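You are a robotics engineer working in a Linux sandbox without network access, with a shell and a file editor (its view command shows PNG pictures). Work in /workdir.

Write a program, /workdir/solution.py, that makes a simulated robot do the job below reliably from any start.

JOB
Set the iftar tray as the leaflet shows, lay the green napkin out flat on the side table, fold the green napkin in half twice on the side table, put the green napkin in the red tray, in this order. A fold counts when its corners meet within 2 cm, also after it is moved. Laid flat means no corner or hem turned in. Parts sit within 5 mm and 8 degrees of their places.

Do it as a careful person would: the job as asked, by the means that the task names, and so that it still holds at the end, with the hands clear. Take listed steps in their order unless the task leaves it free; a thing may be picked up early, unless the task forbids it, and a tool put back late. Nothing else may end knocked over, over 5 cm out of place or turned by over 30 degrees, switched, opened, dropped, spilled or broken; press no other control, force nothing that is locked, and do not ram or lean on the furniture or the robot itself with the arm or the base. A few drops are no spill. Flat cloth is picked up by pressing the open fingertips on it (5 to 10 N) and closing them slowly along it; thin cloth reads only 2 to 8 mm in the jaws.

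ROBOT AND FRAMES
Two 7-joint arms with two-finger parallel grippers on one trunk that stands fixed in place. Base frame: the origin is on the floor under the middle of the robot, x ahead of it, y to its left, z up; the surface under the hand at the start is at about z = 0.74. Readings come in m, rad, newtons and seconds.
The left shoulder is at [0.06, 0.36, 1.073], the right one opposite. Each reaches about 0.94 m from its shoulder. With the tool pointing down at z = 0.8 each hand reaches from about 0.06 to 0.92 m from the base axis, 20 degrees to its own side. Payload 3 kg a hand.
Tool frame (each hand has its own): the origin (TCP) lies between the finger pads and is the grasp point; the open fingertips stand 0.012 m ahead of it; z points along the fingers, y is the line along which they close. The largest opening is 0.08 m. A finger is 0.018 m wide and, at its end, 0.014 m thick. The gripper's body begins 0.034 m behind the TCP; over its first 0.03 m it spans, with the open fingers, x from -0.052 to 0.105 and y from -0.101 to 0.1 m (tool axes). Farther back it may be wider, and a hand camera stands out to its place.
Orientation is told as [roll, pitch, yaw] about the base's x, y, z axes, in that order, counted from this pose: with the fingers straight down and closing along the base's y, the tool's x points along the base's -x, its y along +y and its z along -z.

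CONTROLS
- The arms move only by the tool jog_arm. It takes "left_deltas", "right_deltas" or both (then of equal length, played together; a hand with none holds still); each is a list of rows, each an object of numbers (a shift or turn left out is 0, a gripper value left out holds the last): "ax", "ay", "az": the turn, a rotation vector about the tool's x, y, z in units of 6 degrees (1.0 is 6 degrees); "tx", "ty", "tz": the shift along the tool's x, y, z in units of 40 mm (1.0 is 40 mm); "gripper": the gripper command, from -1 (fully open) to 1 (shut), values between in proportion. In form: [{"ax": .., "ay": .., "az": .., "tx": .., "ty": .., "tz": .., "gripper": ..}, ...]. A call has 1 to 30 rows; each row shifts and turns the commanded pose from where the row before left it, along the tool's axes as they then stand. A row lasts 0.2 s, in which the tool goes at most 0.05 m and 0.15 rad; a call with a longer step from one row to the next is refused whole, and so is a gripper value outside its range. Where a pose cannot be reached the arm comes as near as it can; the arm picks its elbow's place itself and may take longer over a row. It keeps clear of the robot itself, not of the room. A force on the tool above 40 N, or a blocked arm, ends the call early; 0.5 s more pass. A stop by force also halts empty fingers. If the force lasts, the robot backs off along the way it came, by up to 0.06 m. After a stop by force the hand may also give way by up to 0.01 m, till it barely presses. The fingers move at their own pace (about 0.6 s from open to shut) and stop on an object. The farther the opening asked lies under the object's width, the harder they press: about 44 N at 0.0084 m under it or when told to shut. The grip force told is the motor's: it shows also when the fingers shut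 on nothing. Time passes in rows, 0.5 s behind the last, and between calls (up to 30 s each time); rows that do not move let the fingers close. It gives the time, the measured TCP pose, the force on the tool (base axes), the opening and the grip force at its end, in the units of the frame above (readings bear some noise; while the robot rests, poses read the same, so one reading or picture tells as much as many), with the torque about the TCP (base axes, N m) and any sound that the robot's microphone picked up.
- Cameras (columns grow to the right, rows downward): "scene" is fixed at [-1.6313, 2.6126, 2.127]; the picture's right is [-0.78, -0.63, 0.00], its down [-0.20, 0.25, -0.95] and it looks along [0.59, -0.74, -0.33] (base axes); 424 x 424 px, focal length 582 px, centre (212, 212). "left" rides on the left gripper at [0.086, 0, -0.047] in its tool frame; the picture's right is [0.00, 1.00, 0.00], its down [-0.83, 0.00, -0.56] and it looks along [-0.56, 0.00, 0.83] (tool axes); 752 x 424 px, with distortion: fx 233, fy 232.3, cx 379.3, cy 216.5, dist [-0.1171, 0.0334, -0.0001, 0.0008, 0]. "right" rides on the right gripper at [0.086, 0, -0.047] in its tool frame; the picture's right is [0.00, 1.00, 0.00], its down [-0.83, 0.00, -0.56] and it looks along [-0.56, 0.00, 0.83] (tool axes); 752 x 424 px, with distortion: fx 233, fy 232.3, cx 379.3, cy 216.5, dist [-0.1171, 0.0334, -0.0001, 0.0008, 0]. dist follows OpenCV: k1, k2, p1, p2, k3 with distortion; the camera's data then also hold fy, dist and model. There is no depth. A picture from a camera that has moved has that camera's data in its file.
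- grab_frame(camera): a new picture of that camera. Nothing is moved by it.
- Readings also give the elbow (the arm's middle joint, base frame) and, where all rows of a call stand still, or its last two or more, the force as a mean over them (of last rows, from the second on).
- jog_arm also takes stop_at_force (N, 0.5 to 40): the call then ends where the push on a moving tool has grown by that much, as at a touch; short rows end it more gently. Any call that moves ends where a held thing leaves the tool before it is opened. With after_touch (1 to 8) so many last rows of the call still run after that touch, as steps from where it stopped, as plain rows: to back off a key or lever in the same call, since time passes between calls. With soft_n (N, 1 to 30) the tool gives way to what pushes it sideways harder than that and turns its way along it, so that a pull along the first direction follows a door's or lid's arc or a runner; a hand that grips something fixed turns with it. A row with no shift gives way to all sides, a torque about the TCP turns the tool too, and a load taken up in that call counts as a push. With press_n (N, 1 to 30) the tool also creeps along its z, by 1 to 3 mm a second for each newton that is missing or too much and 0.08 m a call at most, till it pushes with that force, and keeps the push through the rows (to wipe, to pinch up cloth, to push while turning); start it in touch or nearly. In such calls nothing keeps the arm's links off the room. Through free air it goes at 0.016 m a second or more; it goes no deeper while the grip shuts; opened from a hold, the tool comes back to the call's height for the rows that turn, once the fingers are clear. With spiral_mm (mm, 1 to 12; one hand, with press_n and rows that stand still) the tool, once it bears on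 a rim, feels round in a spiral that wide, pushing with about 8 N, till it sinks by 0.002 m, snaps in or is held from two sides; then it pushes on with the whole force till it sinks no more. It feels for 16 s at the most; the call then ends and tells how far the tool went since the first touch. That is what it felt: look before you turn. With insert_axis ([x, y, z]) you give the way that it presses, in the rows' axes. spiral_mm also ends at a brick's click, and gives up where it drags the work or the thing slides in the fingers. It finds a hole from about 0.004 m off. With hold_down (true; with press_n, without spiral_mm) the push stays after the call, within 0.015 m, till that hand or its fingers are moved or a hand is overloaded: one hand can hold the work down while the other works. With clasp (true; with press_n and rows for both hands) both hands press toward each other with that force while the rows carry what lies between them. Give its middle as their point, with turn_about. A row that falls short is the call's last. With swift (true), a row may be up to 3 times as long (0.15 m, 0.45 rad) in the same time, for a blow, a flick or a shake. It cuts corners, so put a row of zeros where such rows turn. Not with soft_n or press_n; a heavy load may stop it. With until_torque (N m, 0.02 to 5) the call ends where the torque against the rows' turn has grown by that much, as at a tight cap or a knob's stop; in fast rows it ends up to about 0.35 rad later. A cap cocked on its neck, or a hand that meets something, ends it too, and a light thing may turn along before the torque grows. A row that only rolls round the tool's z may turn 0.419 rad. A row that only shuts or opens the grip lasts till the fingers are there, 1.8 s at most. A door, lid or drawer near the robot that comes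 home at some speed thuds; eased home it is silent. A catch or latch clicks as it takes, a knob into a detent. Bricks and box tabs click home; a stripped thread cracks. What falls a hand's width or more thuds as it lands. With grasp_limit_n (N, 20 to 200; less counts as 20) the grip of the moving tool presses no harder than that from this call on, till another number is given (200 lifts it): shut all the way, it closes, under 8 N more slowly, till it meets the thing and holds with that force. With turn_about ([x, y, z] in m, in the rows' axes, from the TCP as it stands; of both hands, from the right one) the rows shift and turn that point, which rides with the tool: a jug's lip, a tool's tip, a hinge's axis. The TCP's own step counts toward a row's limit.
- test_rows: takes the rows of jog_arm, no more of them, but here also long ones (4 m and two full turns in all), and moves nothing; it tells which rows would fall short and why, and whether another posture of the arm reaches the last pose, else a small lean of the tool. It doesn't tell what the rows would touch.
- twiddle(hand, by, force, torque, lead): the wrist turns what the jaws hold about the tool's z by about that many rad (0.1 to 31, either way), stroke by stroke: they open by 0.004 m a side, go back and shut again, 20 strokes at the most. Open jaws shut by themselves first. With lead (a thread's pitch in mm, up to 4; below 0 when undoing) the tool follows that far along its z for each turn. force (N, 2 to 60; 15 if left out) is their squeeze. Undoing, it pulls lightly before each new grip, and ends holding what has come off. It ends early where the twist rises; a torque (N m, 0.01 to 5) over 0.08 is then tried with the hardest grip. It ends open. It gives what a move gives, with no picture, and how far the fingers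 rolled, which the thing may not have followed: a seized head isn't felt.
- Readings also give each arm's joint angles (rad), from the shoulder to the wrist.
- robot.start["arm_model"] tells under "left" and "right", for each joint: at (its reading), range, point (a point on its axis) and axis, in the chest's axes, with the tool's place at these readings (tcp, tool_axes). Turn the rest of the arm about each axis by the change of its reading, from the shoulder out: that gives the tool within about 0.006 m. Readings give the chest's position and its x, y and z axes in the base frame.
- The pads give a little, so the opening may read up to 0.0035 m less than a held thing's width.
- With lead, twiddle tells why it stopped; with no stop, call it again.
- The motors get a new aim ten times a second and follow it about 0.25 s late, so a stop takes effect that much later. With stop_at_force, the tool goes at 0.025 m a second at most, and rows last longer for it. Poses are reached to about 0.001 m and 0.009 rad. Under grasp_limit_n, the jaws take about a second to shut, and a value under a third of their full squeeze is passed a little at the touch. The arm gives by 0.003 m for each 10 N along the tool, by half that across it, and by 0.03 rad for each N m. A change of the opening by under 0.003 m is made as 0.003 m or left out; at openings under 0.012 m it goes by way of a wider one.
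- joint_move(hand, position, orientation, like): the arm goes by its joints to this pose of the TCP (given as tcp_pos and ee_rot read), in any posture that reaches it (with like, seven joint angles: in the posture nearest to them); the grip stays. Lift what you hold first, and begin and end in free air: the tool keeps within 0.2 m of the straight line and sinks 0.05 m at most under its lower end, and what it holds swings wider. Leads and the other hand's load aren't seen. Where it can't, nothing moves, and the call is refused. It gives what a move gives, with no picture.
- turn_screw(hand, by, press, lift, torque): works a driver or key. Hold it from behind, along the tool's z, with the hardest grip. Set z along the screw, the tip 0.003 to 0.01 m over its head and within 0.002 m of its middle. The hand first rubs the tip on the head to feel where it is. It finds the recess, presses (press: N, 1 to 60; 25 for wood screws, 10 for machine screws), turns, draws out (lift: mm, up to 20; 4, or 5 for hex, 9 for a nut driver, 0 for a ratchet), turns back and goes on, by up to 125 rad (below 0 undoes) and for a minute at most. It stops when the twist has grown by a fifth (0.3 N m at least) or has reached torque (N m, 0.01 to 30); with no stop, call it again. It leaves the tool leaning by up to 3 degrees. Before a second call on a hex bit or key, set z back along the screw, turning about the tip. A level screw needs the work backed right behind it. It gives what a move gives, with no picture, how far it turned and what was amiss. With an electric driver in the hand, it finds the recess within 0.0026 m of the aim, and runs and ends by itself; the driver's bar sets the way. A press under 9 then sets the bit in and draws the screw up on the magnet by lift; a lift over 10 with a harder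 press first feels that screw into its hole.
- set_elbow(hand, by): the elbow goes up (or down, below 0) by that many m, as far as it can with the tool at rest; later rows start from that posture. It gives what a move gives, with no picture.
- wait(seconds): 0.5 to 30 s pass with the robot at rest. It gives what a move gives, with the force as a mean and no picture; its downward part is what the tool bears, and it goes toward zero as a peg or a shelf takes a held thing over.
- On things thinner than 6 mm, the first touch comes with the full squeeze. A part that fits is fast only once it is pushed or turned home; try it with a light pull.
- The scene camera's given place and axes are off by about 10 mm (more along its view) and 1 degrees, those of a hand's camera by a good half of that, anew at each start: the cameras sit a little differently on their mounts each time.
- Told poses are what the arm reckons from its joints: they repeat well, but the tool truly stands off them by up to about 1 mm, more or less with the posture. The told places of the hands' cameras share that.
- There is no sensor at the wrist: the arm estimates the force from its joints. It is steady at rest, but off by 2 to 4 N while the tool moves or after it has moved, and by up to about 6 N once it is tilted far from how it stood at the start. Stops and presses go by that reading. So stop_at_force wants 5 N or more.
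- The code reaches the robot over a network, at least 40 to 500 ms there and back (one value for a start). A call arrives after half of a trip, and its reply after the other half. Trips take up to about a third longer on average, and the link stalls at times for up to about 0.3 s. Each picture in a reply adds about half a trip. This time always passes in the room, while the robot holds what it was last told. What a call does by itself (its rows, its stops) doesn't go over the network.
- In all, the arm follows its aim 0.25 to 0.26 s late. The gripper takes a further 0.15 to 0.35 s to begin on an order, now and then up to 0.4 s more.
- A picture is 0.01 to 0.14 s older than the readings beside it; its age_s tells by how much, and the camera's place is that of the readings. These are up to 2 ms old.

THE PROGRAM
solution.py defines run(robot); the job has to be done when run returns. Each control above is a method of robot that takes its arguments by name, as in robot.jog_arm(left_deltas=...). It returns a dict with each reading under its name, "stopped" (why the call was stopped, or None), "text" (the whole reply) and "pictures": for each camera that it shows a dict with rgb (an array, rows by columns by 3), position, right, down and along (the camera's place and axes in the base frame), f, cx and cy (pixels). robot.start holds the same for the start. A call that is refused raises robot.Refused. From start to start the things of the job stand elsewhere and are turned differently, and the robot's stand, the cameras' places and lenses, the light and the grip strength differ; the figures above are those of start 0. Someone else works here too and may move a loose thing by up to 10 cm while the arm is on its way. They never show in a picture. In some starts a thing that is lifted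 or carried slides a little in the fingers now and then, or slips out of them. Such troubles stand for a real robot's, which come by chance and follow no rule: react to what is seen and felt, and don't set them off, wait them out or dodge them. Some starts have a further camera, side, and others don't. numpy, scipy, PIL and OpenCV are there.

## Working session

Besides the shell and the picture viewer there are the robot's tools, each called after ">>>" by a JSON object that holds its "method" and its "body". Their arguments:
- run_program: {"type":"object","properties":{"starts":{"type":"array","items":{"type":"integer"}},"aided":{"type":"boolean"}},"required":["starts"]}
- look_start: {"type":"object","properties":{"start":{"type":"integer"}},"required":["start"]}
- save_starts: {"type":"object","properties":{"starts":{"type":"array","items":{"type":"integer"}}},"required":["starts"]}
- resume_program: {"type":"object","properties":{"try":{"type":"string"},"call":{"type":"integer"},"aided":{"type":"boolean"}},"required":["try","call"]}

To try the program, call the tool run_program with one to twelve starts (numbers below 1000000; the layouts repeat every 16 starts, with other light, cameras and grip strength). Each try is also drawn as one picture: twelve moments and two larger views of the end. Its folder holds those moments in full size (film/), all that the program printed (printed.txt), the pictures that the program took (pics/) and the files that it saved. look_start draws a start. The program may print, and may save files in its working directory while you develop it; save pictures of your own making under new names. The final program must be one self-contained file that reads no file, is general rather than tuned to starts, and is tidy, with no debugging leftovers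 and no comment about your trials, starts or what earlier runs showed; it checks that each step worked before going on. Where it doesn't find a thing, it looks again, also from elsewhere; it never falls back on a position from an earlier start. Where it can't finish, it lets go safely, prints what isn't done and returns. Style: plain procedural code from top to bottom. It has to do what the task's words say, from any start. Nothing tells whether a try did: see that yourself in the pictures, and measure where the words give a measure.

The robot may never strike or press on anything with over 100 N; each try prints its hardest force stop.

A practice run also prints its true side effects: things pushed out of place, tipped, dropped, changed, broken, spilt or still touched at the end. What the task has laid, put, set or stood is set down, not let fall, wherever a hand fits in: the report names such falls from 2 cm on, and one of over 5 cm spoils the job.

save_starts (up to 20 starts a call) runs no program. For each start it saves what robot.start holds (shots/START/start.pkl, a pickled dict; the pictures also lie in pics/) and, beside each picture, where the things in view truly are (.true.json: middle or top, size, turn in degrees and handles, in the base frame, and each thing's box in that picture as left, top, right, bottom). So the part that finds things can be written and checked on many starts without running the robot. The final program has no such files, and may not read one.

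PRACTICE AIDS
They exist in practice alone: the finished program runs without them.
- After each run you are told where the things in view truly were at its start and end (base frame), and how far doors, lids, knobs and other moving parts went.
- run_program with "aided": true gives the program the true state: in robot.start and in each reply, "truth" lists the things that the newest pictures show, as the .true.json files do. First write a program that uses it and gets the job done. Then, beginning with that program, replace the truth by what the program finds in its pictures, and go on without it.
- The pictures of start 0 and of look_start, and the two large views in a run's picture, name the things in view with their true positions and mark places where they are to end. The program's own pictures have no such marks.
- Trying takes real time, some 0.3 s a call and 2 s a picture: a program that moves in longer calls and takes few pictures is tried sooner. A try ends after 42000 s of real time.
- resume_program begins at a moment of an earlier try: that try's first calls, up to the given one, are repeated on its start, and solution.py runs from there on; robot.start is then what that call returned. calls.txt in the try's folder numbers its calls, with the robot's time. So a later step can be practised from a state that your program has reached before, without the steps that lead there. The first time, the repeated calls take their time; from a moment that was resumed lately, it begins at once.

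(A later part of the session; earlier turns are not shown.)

```bash
cd /workdir && cat src/j_cloth.py
```

```text
# ---------------------------------------------------------------- handling cloth

NAPKIN_TURNS = 40     # how often the napkin is looked at and worked on, at most
PINCH_GAP = 0.04
PINCH_Z = TABLE_Z + TIP + 0.005
# Stances of a pair of hands: the yaw against their way and the pitch, of the left and of the right one.
FACING = ((90, -25), (-90, -12))
FACING_FLIPPED = ((-90, 25), (-90, -12))
ALIKE = ((-90, 0), (-90, 0))
# Ways of drawing hanging cloth down onto the table: distance still to go, height, and the hands' roll.
FLAT_LAY = ((0.29, 0.32, 20), (0.25, 0.28, 20), (0.12, 0.13, 20), (0.03, 0.045, 20), (0.0, 0.03, 20))
HALF_LAY = ((0.23, 0.18, 25), (0.22, 0.15, 25), (0.18, 0.138, 25), (0.145, 0.128, 25), (0.1, 0.11, 25),
            (0.055, 0.08, 20), (0.02, 0.045, 12), (0.0, 0.028, 5))
# The arc of the second fold: degrees gone, height gained, and the hand's roll.
SWING = ((0, 0, 0), (30, 0.04, 0), (60, 0.051, 0), (80, 0.058, 12), (100, 0.05, 25), (140, 0.035, 22), (160, 0.018, 20), (180, 0, 10))
SWING_BEYOND = 0.003
# The folded napkin's way: part of the way to the tray and height; then distance beyond the middle of its place, and height.
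BRUSH = ((0.15, 0.885), (0.35, 0.868), (0.55, 0.85), (0.75, 0.82), (1, 0.805))
OVER_RIM = ((-0.08, 0.805), (-0.03, 0.785), (0.03, 0.775), (0.048, 0.774))


def holds_cloth(hand):
    return 0.0011 < gap(hand) < 0.012


def shut_on_cloth(hand):
    jog({hand: [{"gripper": grip_value(0.022)}, {"gripper": 1.0}, {}]}, grasp_limit_n=200)
    return holds_cloth(hand)


def hover(hand, place, axes):
    """Bring the open fingers over a place on the napkin, and make sure that it still lies under both."""
    travel(hand, (place + 0.05 * UP, axes), 0.86, PINCH_GAP)
    view = look(hand)
    tips = [raised(place[:2] + side * 0.027 * axes[:2, 1] + 0.007 * circle(8), place[2] - TIP) for side in (1, -1)]
    require(sample(cloth_pixels(view), project(view, tips)).mean(1).min() > 0.8, "the napkin is no longer where it was seen")


def pinch(poses):
    """Press the open fingertips on the cloth, close them along it and lift a little."""
    for hand in poses:
        hover(hand, *poses[hand])
    follow({hand: [(place + rise * UP, axes) for rise in (0.012, 0.005, 0.0)] for hand, (place, axes) in poses.items()}, step=0.015)
    closing = [{"gripper": grip_value(opening)} for opening in (0.033, 0.026, 0.019, 0.012, 0.0)]
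    jog({hand: [{}] * 4 + closing + [{}] for hand in poses}, press_n=7, grasp_limit_n=200)
    follow({hand: [(place + 0.02 * UP, axes)] for hand, (place, axes) in poses.items()}, step=0.007)
    require(all(holds_cloth(hand) for hand in poses), "the pinch took no cloth")


def rolled(axes, way, roll):
    """The axes with the wrist leaned along way."""
    return turn(np.cross(UP, at(way, 0)), roll) @ axes


def pair(middle, way, span, z, stance, roll=0.0):
    """Poses of both hands, span apart on a line across way."""
    return {hand: (at(middle - side * left_of(way) * span / 2, z), rolled(attitude(heading(way) + yaw, pitch), way, roll))
            for hand, side, (yaw, pitch) in zip(HANDS, (1, -1), stance)}


def laying(end, span, stance, profile):
    """The steps of both hands along a profile, with less roll where an upright hand's wrist would have to bend back too far."""
    steps = []
    for back, height, most in profile:
        for roll in np.linspace(most, 0, 11):
            poses = pair(end - back * TOWARD_ROBOT, TOWARD_ROBOT, span, TABLE_Z + height, stance, roll)
            if stance != ALIKE or all(wrist_of(hand, *poses[hand])[2] > -17 for hand in HANDS):
                break
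        steps.append(poses)
    return steps


def free_around(points):
    """How far these places on the table keep from its edges, the tray and the leaflet."""
    front, left = S["table"]
    beyond = np.vstack([np.abs(within(S["tray"], points)) - TRAY_HALF, np.abs(within(S["leaflet"], points) - [0, 0.1]) - [0.215, 0.1]])
    apart = np.linalg.norm(np.maximum(beyond, 0), axis=1) + np.minimum(beyond.max(1), 0)
    return min(points[:, 0].min() - front, left - points[:, 1].max(), apart.min())


def best_end(width, span, stance, profile):
    """Where beside the tray a lay of cloth of this width should end, to leave cloth and arms the most room."""
    swept = np.array(list(itertools.product(np.linspace(0, profile[0][0] + 0.01, 7), np.linspace(-width / 2, width / 2, 7))))

    def room(end):
        steps = laying(end, span, stance, (profile[0], profile[-1])) + [pair(end + [0.05, 0], TOWARD_ROBOT, 0.24, PINCH_Z, ALIKE)]
        reach = min(reach_margin(hand, *poses[hand]) for poses in steps for hand in HANDS)
        return min(free_around(end + swept), reach + 0.015, 0.04) + 0.1 * reach - 0.05 * end[1]

    def passes_tray(end):
        low = np.linspace(profile[-1], np.add(profile[-1], (0.18, 0, 0)), 7)
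        return all(clearance(*poses["right"], PINCH_GAP) > 0.008 for poses in laying(end, span + 0.04, stance, low))

    ends = sorted(plan_grid([0.25, S["tray"][1] + 0.2], [0.46, S["tray"][1] + 0.46], 0.0125).reshape(-1, 2), key=room, reverse=True)
    return next(filter(passes_tray, ends), ends[0])


def flat_end():
    return best_end(0.32, 0.267, FACING, FLAT_LAY)


def let_go(hand, opening, shift):
    """Open the fingers a little, draw them off the cloth by shift, and rise."""
    set_fingers(hand, opening)
    place, axes = pose(hand)
    follow({hand: [(place + at(shift, 0.03), axes), (place + at(shift, 0.05), axes), in_reach(hand, at(place, 0.96), axes)]}, step=0.025)


# ---------------------------------------------------------------- spreading the napkin

HANGING = np.array([0.5, 0.18])       # where both hands can work on the napkin in the air
HANGING_Z = 1.36
WING_GAP = 0.038
# Where to pinch it first: from a corner along the hem and inward, and what that is worth.
PINCH_SPOTS = ((0.057, 0.027, 0), (0.044, 0.027, -0.04), (0.057, 0.057, -0.15), (0.087, 0.027, -0.15), (0.087, 0.057, -0.3))


def watching(aside):
    """The right hand's pose for looking at the hanging napkin, so many degrees round it."""
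    return at(HANGING + 0.2 * direction(aside - 81), 1.12), attitude(100 + aside, -65)


def best_corner(napkin):
    """The way from the napkin's middle to the corner by which it is best taken up, or no way.

    Hanging stretches a diagonal, so a sheared napkin is taken by its short one. A fold opens from where its hems meet."""
    if napkin["area"] > 0.88 * NAPKIN ** 2:
        return direction(-135) * (shear_of(napkin) < -0.01)
    return S["hems"]


def grips_on(hand, napkin):
    """Poses in which the hand can pinch the napkin near a corner, with both fingertips well on the cloth and off the tray's rim.

    Places where one layer lies flat come first, those that have been tried before come late."""
    spots, best = [], best_corner(napkin)
    for rank, (corner, diagonal) in enumerate(corners_of(napkin)):
        for (along, inward, worth), side in itertools.product(PINCH_SPOTS, (1, -1)):
            hem, across = direction(diagonal - 45 * side), direction(diagonal + 45 * side)
            xy = corner + along * hem + inward * across
            tips = xy + np.outer([-0.027, 0.027], hem)
            in_tray = (np.abs(within(S["tray"], tips)) < TRAY_HALF - 0.025).all()
            if min(depth_in(napkin, tip) for tip in tips) > 0.013 and (in_tray or free_around(tips) > 0.025):
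                worth += evenness(napkin, xy, heading(hem)) - 0.22 * min(rank, 2) - 0.2 * tries_near(xy)
                worth += 0.6 * unit(corner - napkin["middle"]) @ best
                spots.append((worth, at(xy, PINCH_Z + in_tray * (TRAY_Z - TABLE_Z)), heading(across)))
    for _, place, yaw in sorted(spots, key=lambda spot: -spot[0]):
        for pitch, more in itertools.product((0, -12, 12, -22, 22), (0, 180)):
            axes = attitude(yaw + more, pitch)
            if reach_margin(hand, place, axes) > 0.005 and clearance(place, axes, PINCH_GAP) > 0.008:
                yield place, axes


def lift_napkin(hand, napkin):
    """Pinch the napkin and lift it till it hangs. Tells whether this hand had room for that."""
    place, axes = next(grips_on(hand, napkin), (None, None))
    if place is None:
        return False
    S["tried"].append(place[:2])
    park(other(hand))
    pinch({hand: (place, axes)})
    S["hems"] = np.zeros(2)
    clear, height = place[:2] + 0.4 * (napkin["middle"] - place[:2]), 1.23 if surface_z(place) == TRAY_Z else 1.15
    follow({hand: [in_reach(hand, at(clear, 0.95), axes), in_reach(hand, at(clear, height), attitude(60 if hand == "right" else -60, -30))]})
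    require(holds_cloth(hand), "the napkin slipped out")
    return True


def fingers_up(twist, pitch=-160):
    return axes_of([twist, *angles_of("left", attitude(-110, pitch))[1:]])


def take_lowest_corner():
    """Take the hanging napkin's lowest corner with the left hand, and let it hang from that."""
    follow({"right": [(at(HANGING, 1.28), attitude(60, -45)), (at(HANGING, 1.55), attitude(60, -70))]})
    beside, below = at(HANGING + [0.06, 0.2], 1.2), at(HANGING + [0.05, 0.045], 1.165)
    follow({"left": [(beside + [-0.05, 0.1, 0], attitude(-110, -50)), (beside, attitude(-110, -100))]}, opening=MAX_GAP)
    views = [look("left")]
    for twist in (-170, -110, -50, 10):
        move("left", below + 0.07 * at(unit(fingers_up(twist)[:2, 0]), 0), fingers_up(twist))
        views.append(look("left"))
    found = lowest_tip(views, pose("right")[0] + [0.02, 0.02, 0])
    require(found and found[0][2] < 1.38, "no corner of the napkin hangs free")
    tip, way, plane = found
    lower = max(tip[2] - 1.27, 0) * UP
    move("right", pose("right")[0] - lower, step=0.02)
    tip, span = tip - lower, min(np.linalg.norm(pose("right")[0] + lower - tip) - 0.03, 0.25)
    twist = min(range(-140, 40, 3), key=lambda a: abs(fingers_up(a)[:2, 1] @ direction(plane)))
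    follow({"left": [(tip - 0.045 * UP, fingers_up(twist)), (tip + 0.02 * way, fingers_up(twist))]}, step=0.03)
    require(shut_on_cloth("left"), "the left hand missed the corner")
    level = pose("right")[1]
    middle = at(HANGING, 1.33)
    follow({"left": [(middle + span * np.array([0, 0.48, -0.24]), fingers_up(twist, -90)), (middle + [0, 0.48 * span, 0], attitude(-65))],
            "right": [(middle + span * np.array([0, -0.24, 0.4]), level), (middle - [0, 0.52 * span, 0], level)]}, step=0.03)
    set_fingers("right", MAX_GAP)
    move("right", middle - [0, 0.21, 0])
    swing_to("right", *watching(0), like=[0.6, 0.02, -0.2, 2.14, 1.28, 1.19, -2.06])


def turn_and_watch():
    """Turn the hanging napkin before the right camera. Gives the views as if the camera had gone round it."""
    views = []
    for yaw, aside in np.linspace((-215, 25), (85, -25), 15):
        follow(by_hand([{"left": (at(HANGING, HANGING_Z), attitude(yaw)), "right": watching(aside)}] * (3 if views else 16)))
        view = look("right")
        clear_pixels(view)
        back = turn(UP, -angles_of("left", pose("left")[1])[0])
        views.append(dict(view, tool=(back @ (view["tool"][0] - pose("left")[0]), back @ view["tool"][1])))
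    return views


def wing_grasps(views):
    """Ways to take a side corner: cost, the left hand's yaw for it and its yaw once the hem is uncurled, the corner and its wing."""
    hull = hull_of(views, [-0.12, -0.12, -0.34], [0.12, 0.12, -0.2], 0.008)
    for worth, corner, wing in side_corners(views):
        sense = np.sign(np.cross(wing, corner)[2])
        flipped, curl = divmod((sense * heading(-wing) - 45) % 360, 180)
        uncurled = 90 if flipped else -90
        beside = np.vstack([corner, hull[np.abs(hull[:, 2] - corner[2] - 0.016) < 0.025]])
        for askew, twisted in itertools.product(range(-40, 41, 5), (0, -360, 360)):
            yaw = uncurled + 10 - sense * (curl + 45) + askew + twisted
            jut = ((corner - beside)[:, :2] @ direction(100 - yaw)).max()
            if worth > 0.2 and -220 <= yaw <= 88:
                cost = max(jut - 0.012, 0) / 0.04 + (askew / 70) ** 2 + abs(twisted) / 600 - min(worth, 0.8)
                yield cost, yaw, np.clip(uncurled + twisted, -90, 90), corner, wing


def take_side_corner():
    """Take a corner next to the one that the left hand holds with the right hand. Gives the left yaw that uncurls the hem."""
    for _ in range(2):
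        grasps = list(wing_grasps(turn_and_watch()))
        require(grasps, "no side corner of the napkin hangs free")
        _, yaw, uncurled, corner, wing = min(grasps, key=lambda grasp: grasp[0])
        follow(by_hand([{"left": (at(HANGING, HANGING_Z), attitude(yaw)), "right": watching(0)}] * 12))
        place = pose("left")[0] + turn(UP, yaw) @ (corner + 0.015 * wing - 0.016 * unit(corner))
        axes = attitude(100, -100)
        before = place - 0.08 * at(direction(100 + wrap(heading(wing) + yaw - 100) / 2), 0)
        move("right", before, axes, opening=WING_GAP)
        move("right", place, axes, step=0.02)
        if shut_on_cloth("right"):
            return uncurled
        follow({"right": [(before, axes), watching(0)]}, opening=MAX_GAP)
    raise RuntimeError("the right hand missed the side corner")


def lay_flat(uncurled):
    """Stretch the hem between the two hands, and draw the napkin down onto the table behind it."""
    (top, axes), low = pose("left"), pose("right")[0]
    span, yaw = np.linalg.norm(top - low), angles_of("left", axes)[0]
    steps, end, stance = [], flat_end(), FACING if uncurled < 0 else FACING_FLIPPED
    for part in np.linspace(0, 1, 7)[1:]:
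        middle = (1 - part) * (top + low) / 2 + part * np.array([0.54, end[1], 1.14])
        half = unit((1 - part) * unit(top - low) + [0, part, 0]) * span / 2
        steps.append({"left": (middle + half, axes_of([yaw + part * (uncurled - yaw), -25 * part, 0])),
                      "right": (middle - half, attitude(100 - 10 * part, -100 + 88 * part))})
    follow(by_hand(steps))
    require(all(holds_cloth(hand) for hand in HANDS), "a corner slipped out")
    follow(by_hand(laying(end, span, stance, FLAT_LAY)), step=0.023)
    jog({hand: [{"gripper": grip_value(0.06)}] for hand in HANDS})
    follow(by_hand(laying(end, span + 0.05, stance, ((-0.015, 0.06, 20), (-0.015, 0.08, 20), (0.05, 0.14, 0), (0.05, 0.24, 0)))), step=0.03)


def trail_down(hand):
    """Lay the napkin that hangs from this hand on the table, its lowest corner trailing where the right hand reaches it, and let go."""
    axes = attitude(-60) if hand == "left" else attitude(60, -10)
    start, end = flat_end() + [[0.17, -0.07], [0.03, 0.08 if hand == "left" else 0]]
    if pose(hand)[0][2] > 0.95:
        profile = ((0, 1.2), (0, 1.12), (0.47, 0.92), (0.87, 0.79), (1, 0.768))
        path = [in_reach(hand, at(start + part * (end - start), z), axes) for part, z in profile]
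        if not feasible({hand: path}):
            swing_to(hand, *path[0])
        follow({hand: path}, step=0.04)
    else:
        move(hand, at(pose(hand)[0], 0.775), step=0.025)
    let_go(hand, 0.06, 0.015 * unit(end - start))


def spread(napkin):
    """Lay the napkin out flat, or else bring it where the right hand can take it."""
    if lift_napkin("right", napkin):
        take_lowest_corner()
        lay_flat(take_side_corner())
    else:
        require(lift_napkin("left", napkin), "there is no room to pinch the napkin")
        trail_down("left")


# ---------------------------------------------------------------- folding the napkin, and putting it in the tray

def fold_once(napkin):
    """Pinch the middle line, lift it till both halves hang together, and lay them down."""
    middle, way, span = fold_line(napkin)
    end = best_end(0.31, span, ALIKE, HALF_LAY)
    pinch(pair(middle, way, span, PINCH_Z, ALIKE))
    follow(by_hand([pair(middle, way, span, 0.92, ALIKE, 10)] + laying(end, span, ALIKE, HALF_LAY)), step=0.023)
    require(all(holds_cloth(hand) for hand in HANDS), "the fold slipped out")


def fold_again(shear):
    """Carry the left hand's end of the folded edge in a low arc over the napkin, to where the right hand let go of the other.

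    The arc ends a little beyond that, the more so the more the shear has set off the first two layers."""
    beyond = np.array([0, SWING_BEYOND - shear / 3, 0])
    start, end = pose("left")[0], pose("right")[0] - 2 * beyond
    let_go("right", 0.02, 0.004 * TOWARD_ROBOT)
    park("right")
    path = []
    for angle in range(10, 181, 10):
        rise, roll = (np.interp(angle, *np.transpose(SWING)[[0, column]]) for column in (1, 2))
        radius = np.sqrt(np.sum((end - start) ** 2) / 4 - rise ** 2)
        path.append(((start + end) / 2 + at(radius * direction(90 - angle), rise), rolled(attitude(90 - angle), direction(-angle), roll)))
    follow({"left": path}, step=0.02)
    S["hems"] = direction(-45)
    let_go("left", 0.02, 0.004 * TOWARD_ROBOT)


def slide_over_edge(napkin):
    """Press the fingertips on the folded napkin and slide it till the crease of its second fold juts over the table's edge."""
    edge, outward, width = edge_toward(napkin, LEFTWARD)
    start = edge - outward * width / 2
    goal = np.array([np.clip(start[0], 0.45, 0.55), S["table"][1] + 0.03 - width / 2])
    path = [(at(start + part * (goal - start), PINCH_Z), attitude(-45 + part * (90 - heading(outward)))) for part in np.linspace(0, 1, 16)]
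    hover("left", *path[0])
    move("left", *path[0], step=0.015)
    require(not jog({"left": [{}] * 5 + [row_between(a, b) for a, b in zip(path, path[1:])]}, press_n=7), "the napkin did not slide")
    let_go("left", PINCH_GAP, (0, 0))


def take_crease():
    """Raise the jutting crease on one finger, take all its layers by their faces, and lift the napkin till it hangs."""
    x = pose("left")[0][0]

    def beside(out, z, roll=75):
        return np.array([x, S["table"][1] + out, z]), rolled(attitude(0), LEFTWARD, roll)

    follow({"left": [beside(0.06, 0.85)]}, opening=0.07)
    follow({"left": [beside(0.06, 0.733), beside(0.009, 0.733), beside(0.011, 0.772)]}, step=0.015)
    jog({"left": [{"gripper": grip_value(opening)} for opening in (0.055, 0.04)]})
    require(shut_on_cloth("left"), "the fingers missed the crease")
    follow({"left": [beside(0.0, 0.82, 50), beside(-0.04, 0.87, 20), beside(-0.08, 0.92, 0)]}, step=0.024)


def way_into_tray(start):
    """Poses that draw the hanging napkin along the table and over the rim into the tray's free end, clear of the parts; and their way."""
    way = min((direction(S["tray"][2] + more) for more in (0, 90, 180)), key=lambda w: w[1])
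    for aside, roll in itertools.product((0, -0.01, -0.018), (15, 5)):
        middle = placed(S["tray"], FREE_END + [aside, -0.003])
        places = [at(start + part * (middle - 0.2 * way - start), z) for part, z in BRUSH]
        places += [at(middle + along * way, z) for along, z in OVER_RIM]
        path = [in_reach("left", place, rolled(attitude(heading(way) + 90), way, roll)) for place in places]
        if min(clearance(place + ahead * at(way, 0), axes, 0.02, ("tray",)) for place, axes in path for ahead in (0, 0.012)) > 0.008:
            return path, way
    raise RuntimeError("the hand finds no way into the tray")


def put_in_tray(napkin):
    """Take the folded napkin by its crease and draw it into the tray: the drag keeps its layers together."""
    slide_over_edge(napkin)
    take_crease()
    path, way = way_into_tray(pose("left")[0][:2])
    follow({"left": path}, step=0.02)
    S["hems"] = unit(left_of(way) - way)
    let_go("left", 0.02, 0.012 * way)


def free_the_hands():
    """After a step on the napkin broke off: put down what is held, and take both hands away."""
    holding = [hand for hand in HANDS if holds_cloth(hand)]
    if len(holding) == 2 and pose("left")[0][2] < 0.95:
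        attempt(follow, {hand: [(at(pose(hand)[0], 0.78), pose(hand)[1])] for hand in HANDS}, step=0.025)
        holding = []
    empty = [hand for hand in HANDS if hand not in holding[:1]]
    for hand in empty:
        if pose(hand)[0][2] < 0.765:
            attempt(move, hand, at(pose(hand)[0], 0.77), step=0.015)
        set_fingers(hand, 0.05)
    attempt(follow, {hand: [(pose(hand)[0] - 0.06 * pose(hand)[1][:, 2], pose(hand)[1])] for hand in empty})
    for hand in empty:
        attempt(park, hand)
    for hand in holding[:1]:
        attempt(trail_down, hand)


def see_to_napkin(done):
    """Look at the napkin and do what comes next with it, till it lies folded in the tray. Keeps account in done."""
    mishaps, middle = 0, flat_end() + [0.13, -0.05]
    for turns in range(NAPKIN_TURNS):
        try:
            park("right")
            napkin = see_napkin(middle)
            middle = flat_end() + [0.13, 0]
            in_tray = (np.abs(within(S["tray"], napkin["outline"])) < TRAY_HALF).all()
            done -= {FOLD}
            if LAY in done and lies_folded(napkin, 0.0 if in_tray else 0.006) and mishaps < 3:
                done.add(FOLD)
                if in_tray:
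                    done.add(PUT)
                    return
                put_in_tray(napkin)
                middle = placed(S["tray"], FREE_END)
            elif lies_flat(napkin, min(0.0003 * turns, 0.006)) and mishaps < 3:
                done.add(LAY)
                fold_once(napkin)
                fold_again(shear_of(napkin))
            else:
                mishaps = 0
                spread(napkin)
        except (RuntimeError, S["robot"].Refused) as trouble:
            print(f"A step with the napkin broke off: {trouble}.")
            mishaps += 1
            free_the_hands()
```

```bash
cd /workdir && cat src/h_napkin.py src/i_air.py
```

```text
# ---------------------------------------------------------------- seeing the napkin

NAPKIN = 0.30
CHECK = 0.0294        # from stripe to stripe of its pattern; a stripe runs along each hem
STRIPE_OFF = 0.0045   # the middle stripe runs this far to one side of the middle
CLOTH_CELL = 0.001
TOWARD_ROBOT = direction(180)
LEFTWARD = direction(90)


def napkin_in(view, middle, z):
    """The napkin's outline (counter-clockwise from above) and the plan it was taken from, or None."""
    grid = plan_grid(middle - 0.36, middle + 0.36, CLOTH_CELL)
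    rgb, valid = plan_of(view, grid, z)
    red, green, blue = np.moveaxis(cv2.GaussianBlur(rgb, (0, 0), 0.8), -1, 0)
    greenness = (green - red) / (green + 15)
    plain = np.median(greenness[valid & (np.abs(greenness) < 0.2)])
    mask = ((greenness > plain + 0.12) & (green > blue) & valid).astype(np.uint8)
    mask &= cv2.dilate(cv2.erode((greenness > plain + 0.22).astype(np.uint8), np.ones((5, 5))), np.ones((41, 41)))
    mask = cv2.morphologyEx(mask, cv2.MORPH_OPEN, np.ones((3, 3)))
    mask = cv2.morphologyEx(mask, cv2.MORPH_CLOSE, cv2.getStructuringElement(cv2.MORPH_ELLIPSE, (21, 21)))
    contour = max(cv2.findContours(mask, cv2.RETR_EXTERNAL, cv2.CHAIN_APPROX_NONE)[0], key=cv2.contourArea, default=None)
    if contour is None or cv2.contourArea(contour) * CLOTH_CELL ** 2 < 0.004:
        return None
    filled = cv2.fillPoly(np.zeros_like(mask), [contour], 1)
    outline = grid[contour[:, 0, 1], contour[:, 0, 0]]
    if cv2.contourArea(outline.astype(np.float32), oriented=True) < 0:
        outline = outline[::-1]
    hidden = cv2.erode(valid.astype(np.uint8), np.ones((7, 7)), borderValue=0) == 0
    return {"outline": outline, "middle": grid[filled > 0].mean(0), "area": filled.sum() * CLOTH_CELL ** 2,
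            "whole": not (hidden & (filled > 0)).any(), "origin": grid[0, 0], "light": np.log(rgb[..., 0] + 20)}


def light_at(napkin, grid):
    return sample(napkin["light"], ((grid - napkin["origin"]) / CLOTH_CELL)[..., ::-1])


def weave_at(napkin, xy):
    """The checked pattern round xy as a complex number: its clearness, and four times its heading."""
    light = cv2.GaussianBlur(light_at(napkin, xy + plan_grid([-0.02, -0.02], [0.02, 0.02], CLOTH_CELL)), (0, 0), 1.2)
    slope = np.gradient(light, axis=0) + 1j * np.gradient(light, axis=1)
    return (np.abs(slope) ** 2 * np.exp(4j * np.angle(slope))).sum() / ((np.abs(slope) ** 2).sum() + 1e-9)


def evenness(napkin, xy, along):
    """How plainly the checks show under a pinch at xy that closes along this heading: about 0.9 where one layer lies flat."""
    patch = plan_grid([-1.5 * CHECK, -CHECK / 2], [1.5 * CHECK, CHECK / 2], CLOTH_CELL)
    light = ndimage.gaussian_filter(light_at(napkin, placed(np.r_[xy, along], patch)), 1.5)
    waves = (light - light.mean())[..., None] * np.exp(2j * np.pi * patch / CHECK)
    return np.abs(waves.mean((0, 1))).sum() / (light.std() + 1e-6)


def depth_in(napkin, xy):
    """How far xy lies inside the outline."""
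    return cv2.pointPolygonTest(napkin["outline"].astype(np.float32), tuple(map(float, xy)), True)


def corners_of(napkin):
    """Tips of the outline, those most like a flat corner first, each with the heading of its diagonal."""
    outline, tips = napkin["outline"], []
    for i in range(0, len(outline), 2):
        sides = unit(outline[(i + 40) % len(outline)] - outline[i]), unit(outline[i - 40] - outline[i])
        inward = left_of(unit(sides[0] - sides[1]))
        if inward @ sides[0] > 0.3:
            weave = -weave_at(napkin, outline[i] + 0.04 * inward) * np.exp(-4j * np.radians(heading(inward)))
            tips.append((inward @ sides[0], weave, outline[i], heading(inward) + np.angle(weave, deg=True) / 4))
    tips = [tip for tip in tips if all(tip[0] >= other[0] or np.linalg.norm(tip[2] - other[2]) > 0.03 for other in tips)]
    return [tip[2:] for tip in sorted(tips, key=lambda tip: abs(tip[0] - 0.7) - tip[1].real)]


def rectangle_of(napkin):
    """The least rectangle round the outline: its frame, its sides, and how far the outline stays from its corners."""
    centre, sides, angle = cv2.minAreaRect((napkin["outline"] / CLOTH_CELL).astype(np.float32))
    frame, sides = np.r_[np.array(centre) * CLOTH_CELL, angle], np.array(sides) * CLOTH_CELL
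    if sides[0] < sides[1]:
        frame[2], sides = angle - 90, sides[::-1]
    corners = placed(frame, np.array([[1, 1], [-1, 1], [-1, -1], [1, -1]]) * sides / 2)
    return frame, sides, np.linalg.norm(napkin["outline"][:, None] - corners, axis=2).min(0)


def bluntness(napkin):
    """The width of the bluntest corner just behind its tip: a corner that is turned in ends broad."""
    local = within(rectangle_of(napkin)[0] + [0, 0, 45], napkin["outline"])
    return max(np.ptp(across[along > along.max() - 0.004]) for along, across in (local.T, -local.T, local.T[::-1], -local.T[::-1]))


def edge_toward(napkin, way):
    """The middle of the napkin's side that faces this way, its outward direction, and how far off the other side is."""
    frame, sides, _ = rectangle_of(napkin)
    quarter = round((heading(way) - frame[2]) / 90)
    outward = direction(frame[2] + 90 * quarter)
    return frame[:2] + outward * sides[quarter % 2] / 2, outward, sides[quarter % 2]


def halfway(napkin, ends, way):
    """The napkin's middle on the lines along way through both ends, from its outline and its middle stripe."""
    strip = plan_grid([-1.5 * CHECK, -0.008], [1.5 * CHECK, 0.008], CLOTH_CELL)
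    middles, stripes = [], []
    for xy in ends:
        local = within(np.r_[xy, heading(way)], napkin["outline"])
        hems = local[np.abs(local[:, 1]) < 0.004, 0]
        middles.append(xy + (hems.min() + hems.max()) / 2 * way)
        light = light_at(napkin, placed(np.r_[middles[-1], heading(way)], strip)).mean(1)
        stripes.append(np.angle((light - light.mean()) @ np.exp(2j * np.pi * strip[:, 0, 0] / CHECK)) * CHECK / (2 * np.pi))
    return middles + np.outer(stripes - np.sign(sum(stripes)) * STRIPE_OFF, way)


def fold_line(napkin):
    """Middle, way and span for a pair of hands on the napkin's middle line."""
    edge, way, width = edge_toward(napkin, TOWARD_ROBOT)
    left, right = halfway(napkin, edge - way * width / 2 + np.outer([-0.12, 0.12], left_of(way)), way)
    return (left + right) / 2, left_of(unit(left - right)), np.linalg.norm(left - right)


def shear_of(napkin):
    """How far the far hem of the flat napkin is set off to the left against the near one, across its middle line."""
    middle, way, _ = fold_line(napkin)
    along, across = within(np.r_[middle, heading(-way)], napkin["outline"]).T
    return sum(end * across[(np.abs(along - 0.12 * end) < 0.015) & (side * across > 0.1)].mean() for end in (1, -1) for side in (1, -1)) * 0.625


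def lies_flat(napkin, leeway):
    """Whether the napkin lies open and square, with no ridge on its middle line. The white of a stripe may clip one corner."""
    _, sides, missing = rectangle_of(napkin)
    if sides.min() < NAPKIN - 0.006 or napkin["area"] < (0.97 - 2 * leeway) * NAPKIN ** 2 or bluntness(napkin) > 0.03:
        return False
    middle, way, _ = fold_line(napkin)
    even = min(evenness(napkin, middle + aside * left_of(way), heading(way)) for aside in np.linspace(-0.12, 0.12, 5)) > 0.76
    return even and (np.sort(missing)[2:] < [0.0125 + leeway / 2, 0.02]).all() and abs(shear_of(napkin)) < 0.0105 + leeway


def lies_folded(napkin, leeway):
    """Whether the napkin fills a square of half its side: layers that do not meet would make it larger or cut its corners."""
    _, sides, missing = rectangle_of(napkin)
    return np.abs(sides - NAPKIN / 2).max() < 0.009 + leeway and missing.max() < 0.015


def see_napkin(middle):
    """Look down on the napkin with the left camera, from new places until it is wholly in the picture."""
    napkin, axes = None, attitude(-90, 18)
    for aside in ([0, 0], [0, 0.15], [0.15, 0], [-0.15, 0], [0, -0.15], [0, -0.3]):
        spot = napkin["middle"] if napkin else middle + aside
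        camera = at(np.clip(spot, [0.36, -0.3], [0.62, 0.7]) + 0.04 * axes[:2, 0], 1.1)
        travel("left", in_reach("left", camera - axes @ CAMERA_PLACE, axes), 0.9)
        napkin = napkin_in(look("left"), spot, surface_z(spot) + 0.002)
        if napkin and napkin["whole"]:
            break
    require(napkin, "the napkin is not to be seen")
    return napkin


# ---------------------------------------------------------------- seeing the hanging napkin

def cloth_pixels(view):
    """1 where the picture shows the napkin."""
    if "cloth" not in view:
        red, green, blue = np.moveaxis(cv2.GaussianBlur(view["rgb"].astype(np.float32), (0, 0), 0.8), -1, 0)
        greenness = (green - red) / (green + 15)
        plain = np.median(greenness[np.abs(greenness) < 0.15])
        mask = ((greenness > plain + 0.14) & (green > 1.08 * blue)).astype(np.uint8)
        mask = cv2.morphologyEx(mask, cv2.MORPH_OPEN, np.ones((2, 2)))
        mask = cv2.morphologyEx(mask, cv2.MORPH_CLOSE, cv2.getStructuringElement(cv2.MORPH_ELLIPSE, (21, 21)))
        view["cloth"] = cv2.fillPoly(mask, cv2.findContours(mask, cv2.RETR_EXTERNAL, cv2.CHAIN_APPROX_SIMPLE)[0], 1)
        view["paleness"] = -greenness
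        view["off_cloth"] = ndimage.distance_transform_edt(1 - view["cloth"]).astype(np.float32) * clear_pixels(view)
    return view["cloth"]


def off_cloth(views, points):
    """How far each point lies outside the napkin's outline in the view that shows it farthest out, in metres."""
    points = np.asarray(points)
    rows = np.resize(points.reshape(-1, 3), (points.size // 3000 + 1, 1000, 3))
    farthest = 0
    for view in views:
        cloth_pixels(view)
        depth = (rows - camera_pose(view)[0]) @ camera_pose(view)[1][:, 2]
        farthest = np.maximum(farthest, sample(view["off_cloth"], project(view, rows)) * depth / view["f"])
    return farthest.ravel()[:points.size // 3].reshape(points.shape[:-1])


def hull_of(views, low, high, cell):
    """The points of a box that no view shows to be free of cloth."""
    points = np.stack(np.meshgrid(*(np.arange(a, b, cell) for a, b in zip(low, high)), indexing="ij"), -1).reshape(-1, 3)
    for view in views:
        points = points[off_cloth([view], points) < 0.004] if len(points) else points
    shown = sum(sample(cloth_pixels(view), project(view, points[:32000, None]))[:, 0] for view in views) if len(points) else 0
    return points[:32000][shown > len(views) / 2].reshape(-1, 3)


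def wing_axes(places):
    """Corners under a hand at the origin, with the ways up their hems and along their wings.

    A place is x, y, the distance from the hand, the wing's heading, and the hem's slant within the wing."""
    corners = np.column_stack([places[:, :2], -np.sqrt(places[:, 2] ** 2 - (places[:, :2] ** 2).sum(1))])
    wings = raised(direction(places[:, 3]).T, 0)
    ups = -corners / places[:, 2:3] + places[:, 4:5] * wings
    ups /= np.linalg.norm(ups, axis=1, keepdims=True)
    wings -= ups * (wings * ups).sum(1, keepdims=True)
    return corners, ups, wings / np.linalg.norm(wings, axis=1, keepdims=True)


def corner_pixels(view, places):
    """Where the view shows each corner, a point 6 cm up its hem and one 3 cm along its wing."""
    corners, ups, wings = wing_axes(places)
    return project(view, np.stack([corners, corners + 0.06 * ups, corners + 0.03 * wings], 1))


def corner_match(view, places, steps):
    """How well the view shows the checks at each place (1 at best), and how far their stripes run on beyond the hems (0 to 1)."""
    checks = [np.arange(1 - steps, count * steps + 1, dtype=np.float32) / steps for count in (3.5, 1.5)]
    corner, up, along = corner_pixels(view, places).astype(np.float32).swapaxes(0, 1)[:, :, None, None]
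    pixels = (corner + (up - corner) * (0.005 + CHECK * checks[0][:, None, None]) / 0.06
              + (along - corner) * (0.005 + CHECK * checks[1][:, None]) / 0.03)
    pale = sample(view["paleness"], pixels.reshape(len(places), -1, 2)).reshape(pixels.shape[:3])
    stripes = [np.exp(-(wrap(c[c >= 0], 1) / 0.14) ** 2) for c in checks]
    pattern, inside = np.maximum.outer(*stripes), pale[:, steps - 1:, steps - 1:]
    match = (inside * (pattern - pattern.mean())).mean((1, 2)) / pattern.std() / (inside.std((1, 2)) + 0.004)
    overrun = 0
    for rows, stripe in zip((pale, pale.swapaxes(1, 2)), stripes):
        strength = (stripe - stripe.mean()) @ rows[:, steps - 1:]
        overrun = overrun + np.clip(strength[:, :steps // 2].mean(1) / np.maximum(strength[:, steps + 1:2 * steps - 2].mean(1), 1e-3), 0, 1) / 2
    return match, overrun


def corner_guesses(views):
    """Distinct places within the napkin's outline at which the views show something like a side corner."""
    across = np.arange(-0.11, 0.11, 0.004)
    places = np.stack(np.meshgrid(across, across, 0.258, np.arange(0, 360, 20.0), 0.07), -1).reshape(-1, 5)
    corners, ups, wings = wing_axes(places)
    outside = sum(off_cloth([view], corners + 0.01 * ups + np.multiply.outer([0.012, 0.04], wings)).max(0) > 0.004 for view in views)
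    places = np.vstack([places[outside < 3] + [0, 0, more, 0, 0] for more in np.arange(-0.008, 0.05, 0.005)])
    require(len(places), "the hanging napkin is not to be seen")
    worth = []
    for some in np.array_split(places, len(places) // 20000 + 1):
        matches, overruns = np.stack([corner_match(view, some, 4) for view in views], 1)
        worth += list((np.maximum(matches - 0.25, 0) * (1 - overruns)).sum(0))
    places, guesses = places[np.argsort(worth)[::-1][:5000]], []
    while len(places) and len(guesses) < 60:
        guesses.append(places[0])
        places = places[(np.linalg.norm(places[:, :3] - places[0, :3], axis=1) > 0.012) | (np.abs(wrap(places[:, 3] - places[0, 3])) > 45)]
    return np.array(guesses)


def side_corners(views):
    """The side corners of a napkin that hangs by a corner from the origin, the surest first: worth, place and way along the wing."""
    places, chance = corner_guesses(views), np.random.default_rng(0)
    for leeway, keep in ((1.0, 20), (0.6, 10)):
        limit, fits = leeway * np.array([0.008, 0.008, 0.005, 30, 0.15]), []
        for view in views:
            best = places
            for scatter in (0.4, 0.28, 0.2, 0.14):
                near = best[:, None] + scatter * limit * chance.normal(size=(len(places), 50, 5)) * (np.arange(50) > 0)[:, None]
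                near = np.clip(near, places[:, None] - limit, places[:, None] + limit)
                near[..., 4] = np.clip(near[..., 4], -0.2, 0.3)
                best = near[np.arange(len(places)), corner_match(view, near.reshape(-1, 5), 6)[0].reshape(len(places), -1).argmax(1)]
            fits.append((corner_pixels(view, best), *corner_match(view, best, 6)))
        pixels, matches, overruns = map(np.array, zip(*fits))
        weights = np.maximum(matches - 0.6, 0) * (1 - 1.5 * overruns)

        def misses(place, i):
            seen = np.array([corner_pixels(view, place[None])[0] for view in views]) - pixels[:, i]
            return np.r_[(seen * np.sqrt(np.maximum(weights[:, i, None, None], 0))).ravel(), 0.2 * (place - places[i]) / limit]

        order = np.argsort(-weights.sum(0))[:keep]
        places = np.array([least_squares(misses, places[i], args=(i,), x_scale=limit, max_nfev=4).x for i in order])
    corners, _, wings = wing_axes(places)
    return list(zip(weights.sum(0)[order], corners, wings))


def lowest_tip(views, top):
    """The lowest corner of the napkin that hangs from top, the way from it into the cloth and its plane's heading, or None."""
    hull = hull_of(views, top - [0.15, 0.15, 0.46], top + [0.15, 0.15, -0.12], 0.006)
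    if len(hull) < 50:
        return None
    tip = hull[hull[:, 2] < hull[:, 2].min() + 0.01].mean(0)
    for _ in range(2):
        way = unit(hull[np.linalg.norm(hull - tip, axis=1) < 0.06].mean(0) - tip)
        ends = []
        for view in views:
            here, beyond = project(view, [tip, tip - 0.01 * way])
            pixels = np.argwhere(cloth_pixels(view))[:, ::-1] - here
            ends.append(here + pixels[(pixels @ unit(beyond - here) - 0.6 * np.linalg.norm(pixels, axis=1)).argmax()])
        tip = least_squares(lambda p: np.ravel([project(view, p) for view in views]) - np.ravel(ends), tip, loss="cauchy", f_scale=4).x
    section = hull[np.abs(np.linalg.norm(hull - tip, axis=1) - 0.04) < 0.008]
    if len(section) < 5:
        return None
    way = unit(section.mean(0) - tip)
    return tip - 0.006 * way, way, heading(np.linalg.eigh(np.cov(section[:, :2].T))[1][:, 1])
```

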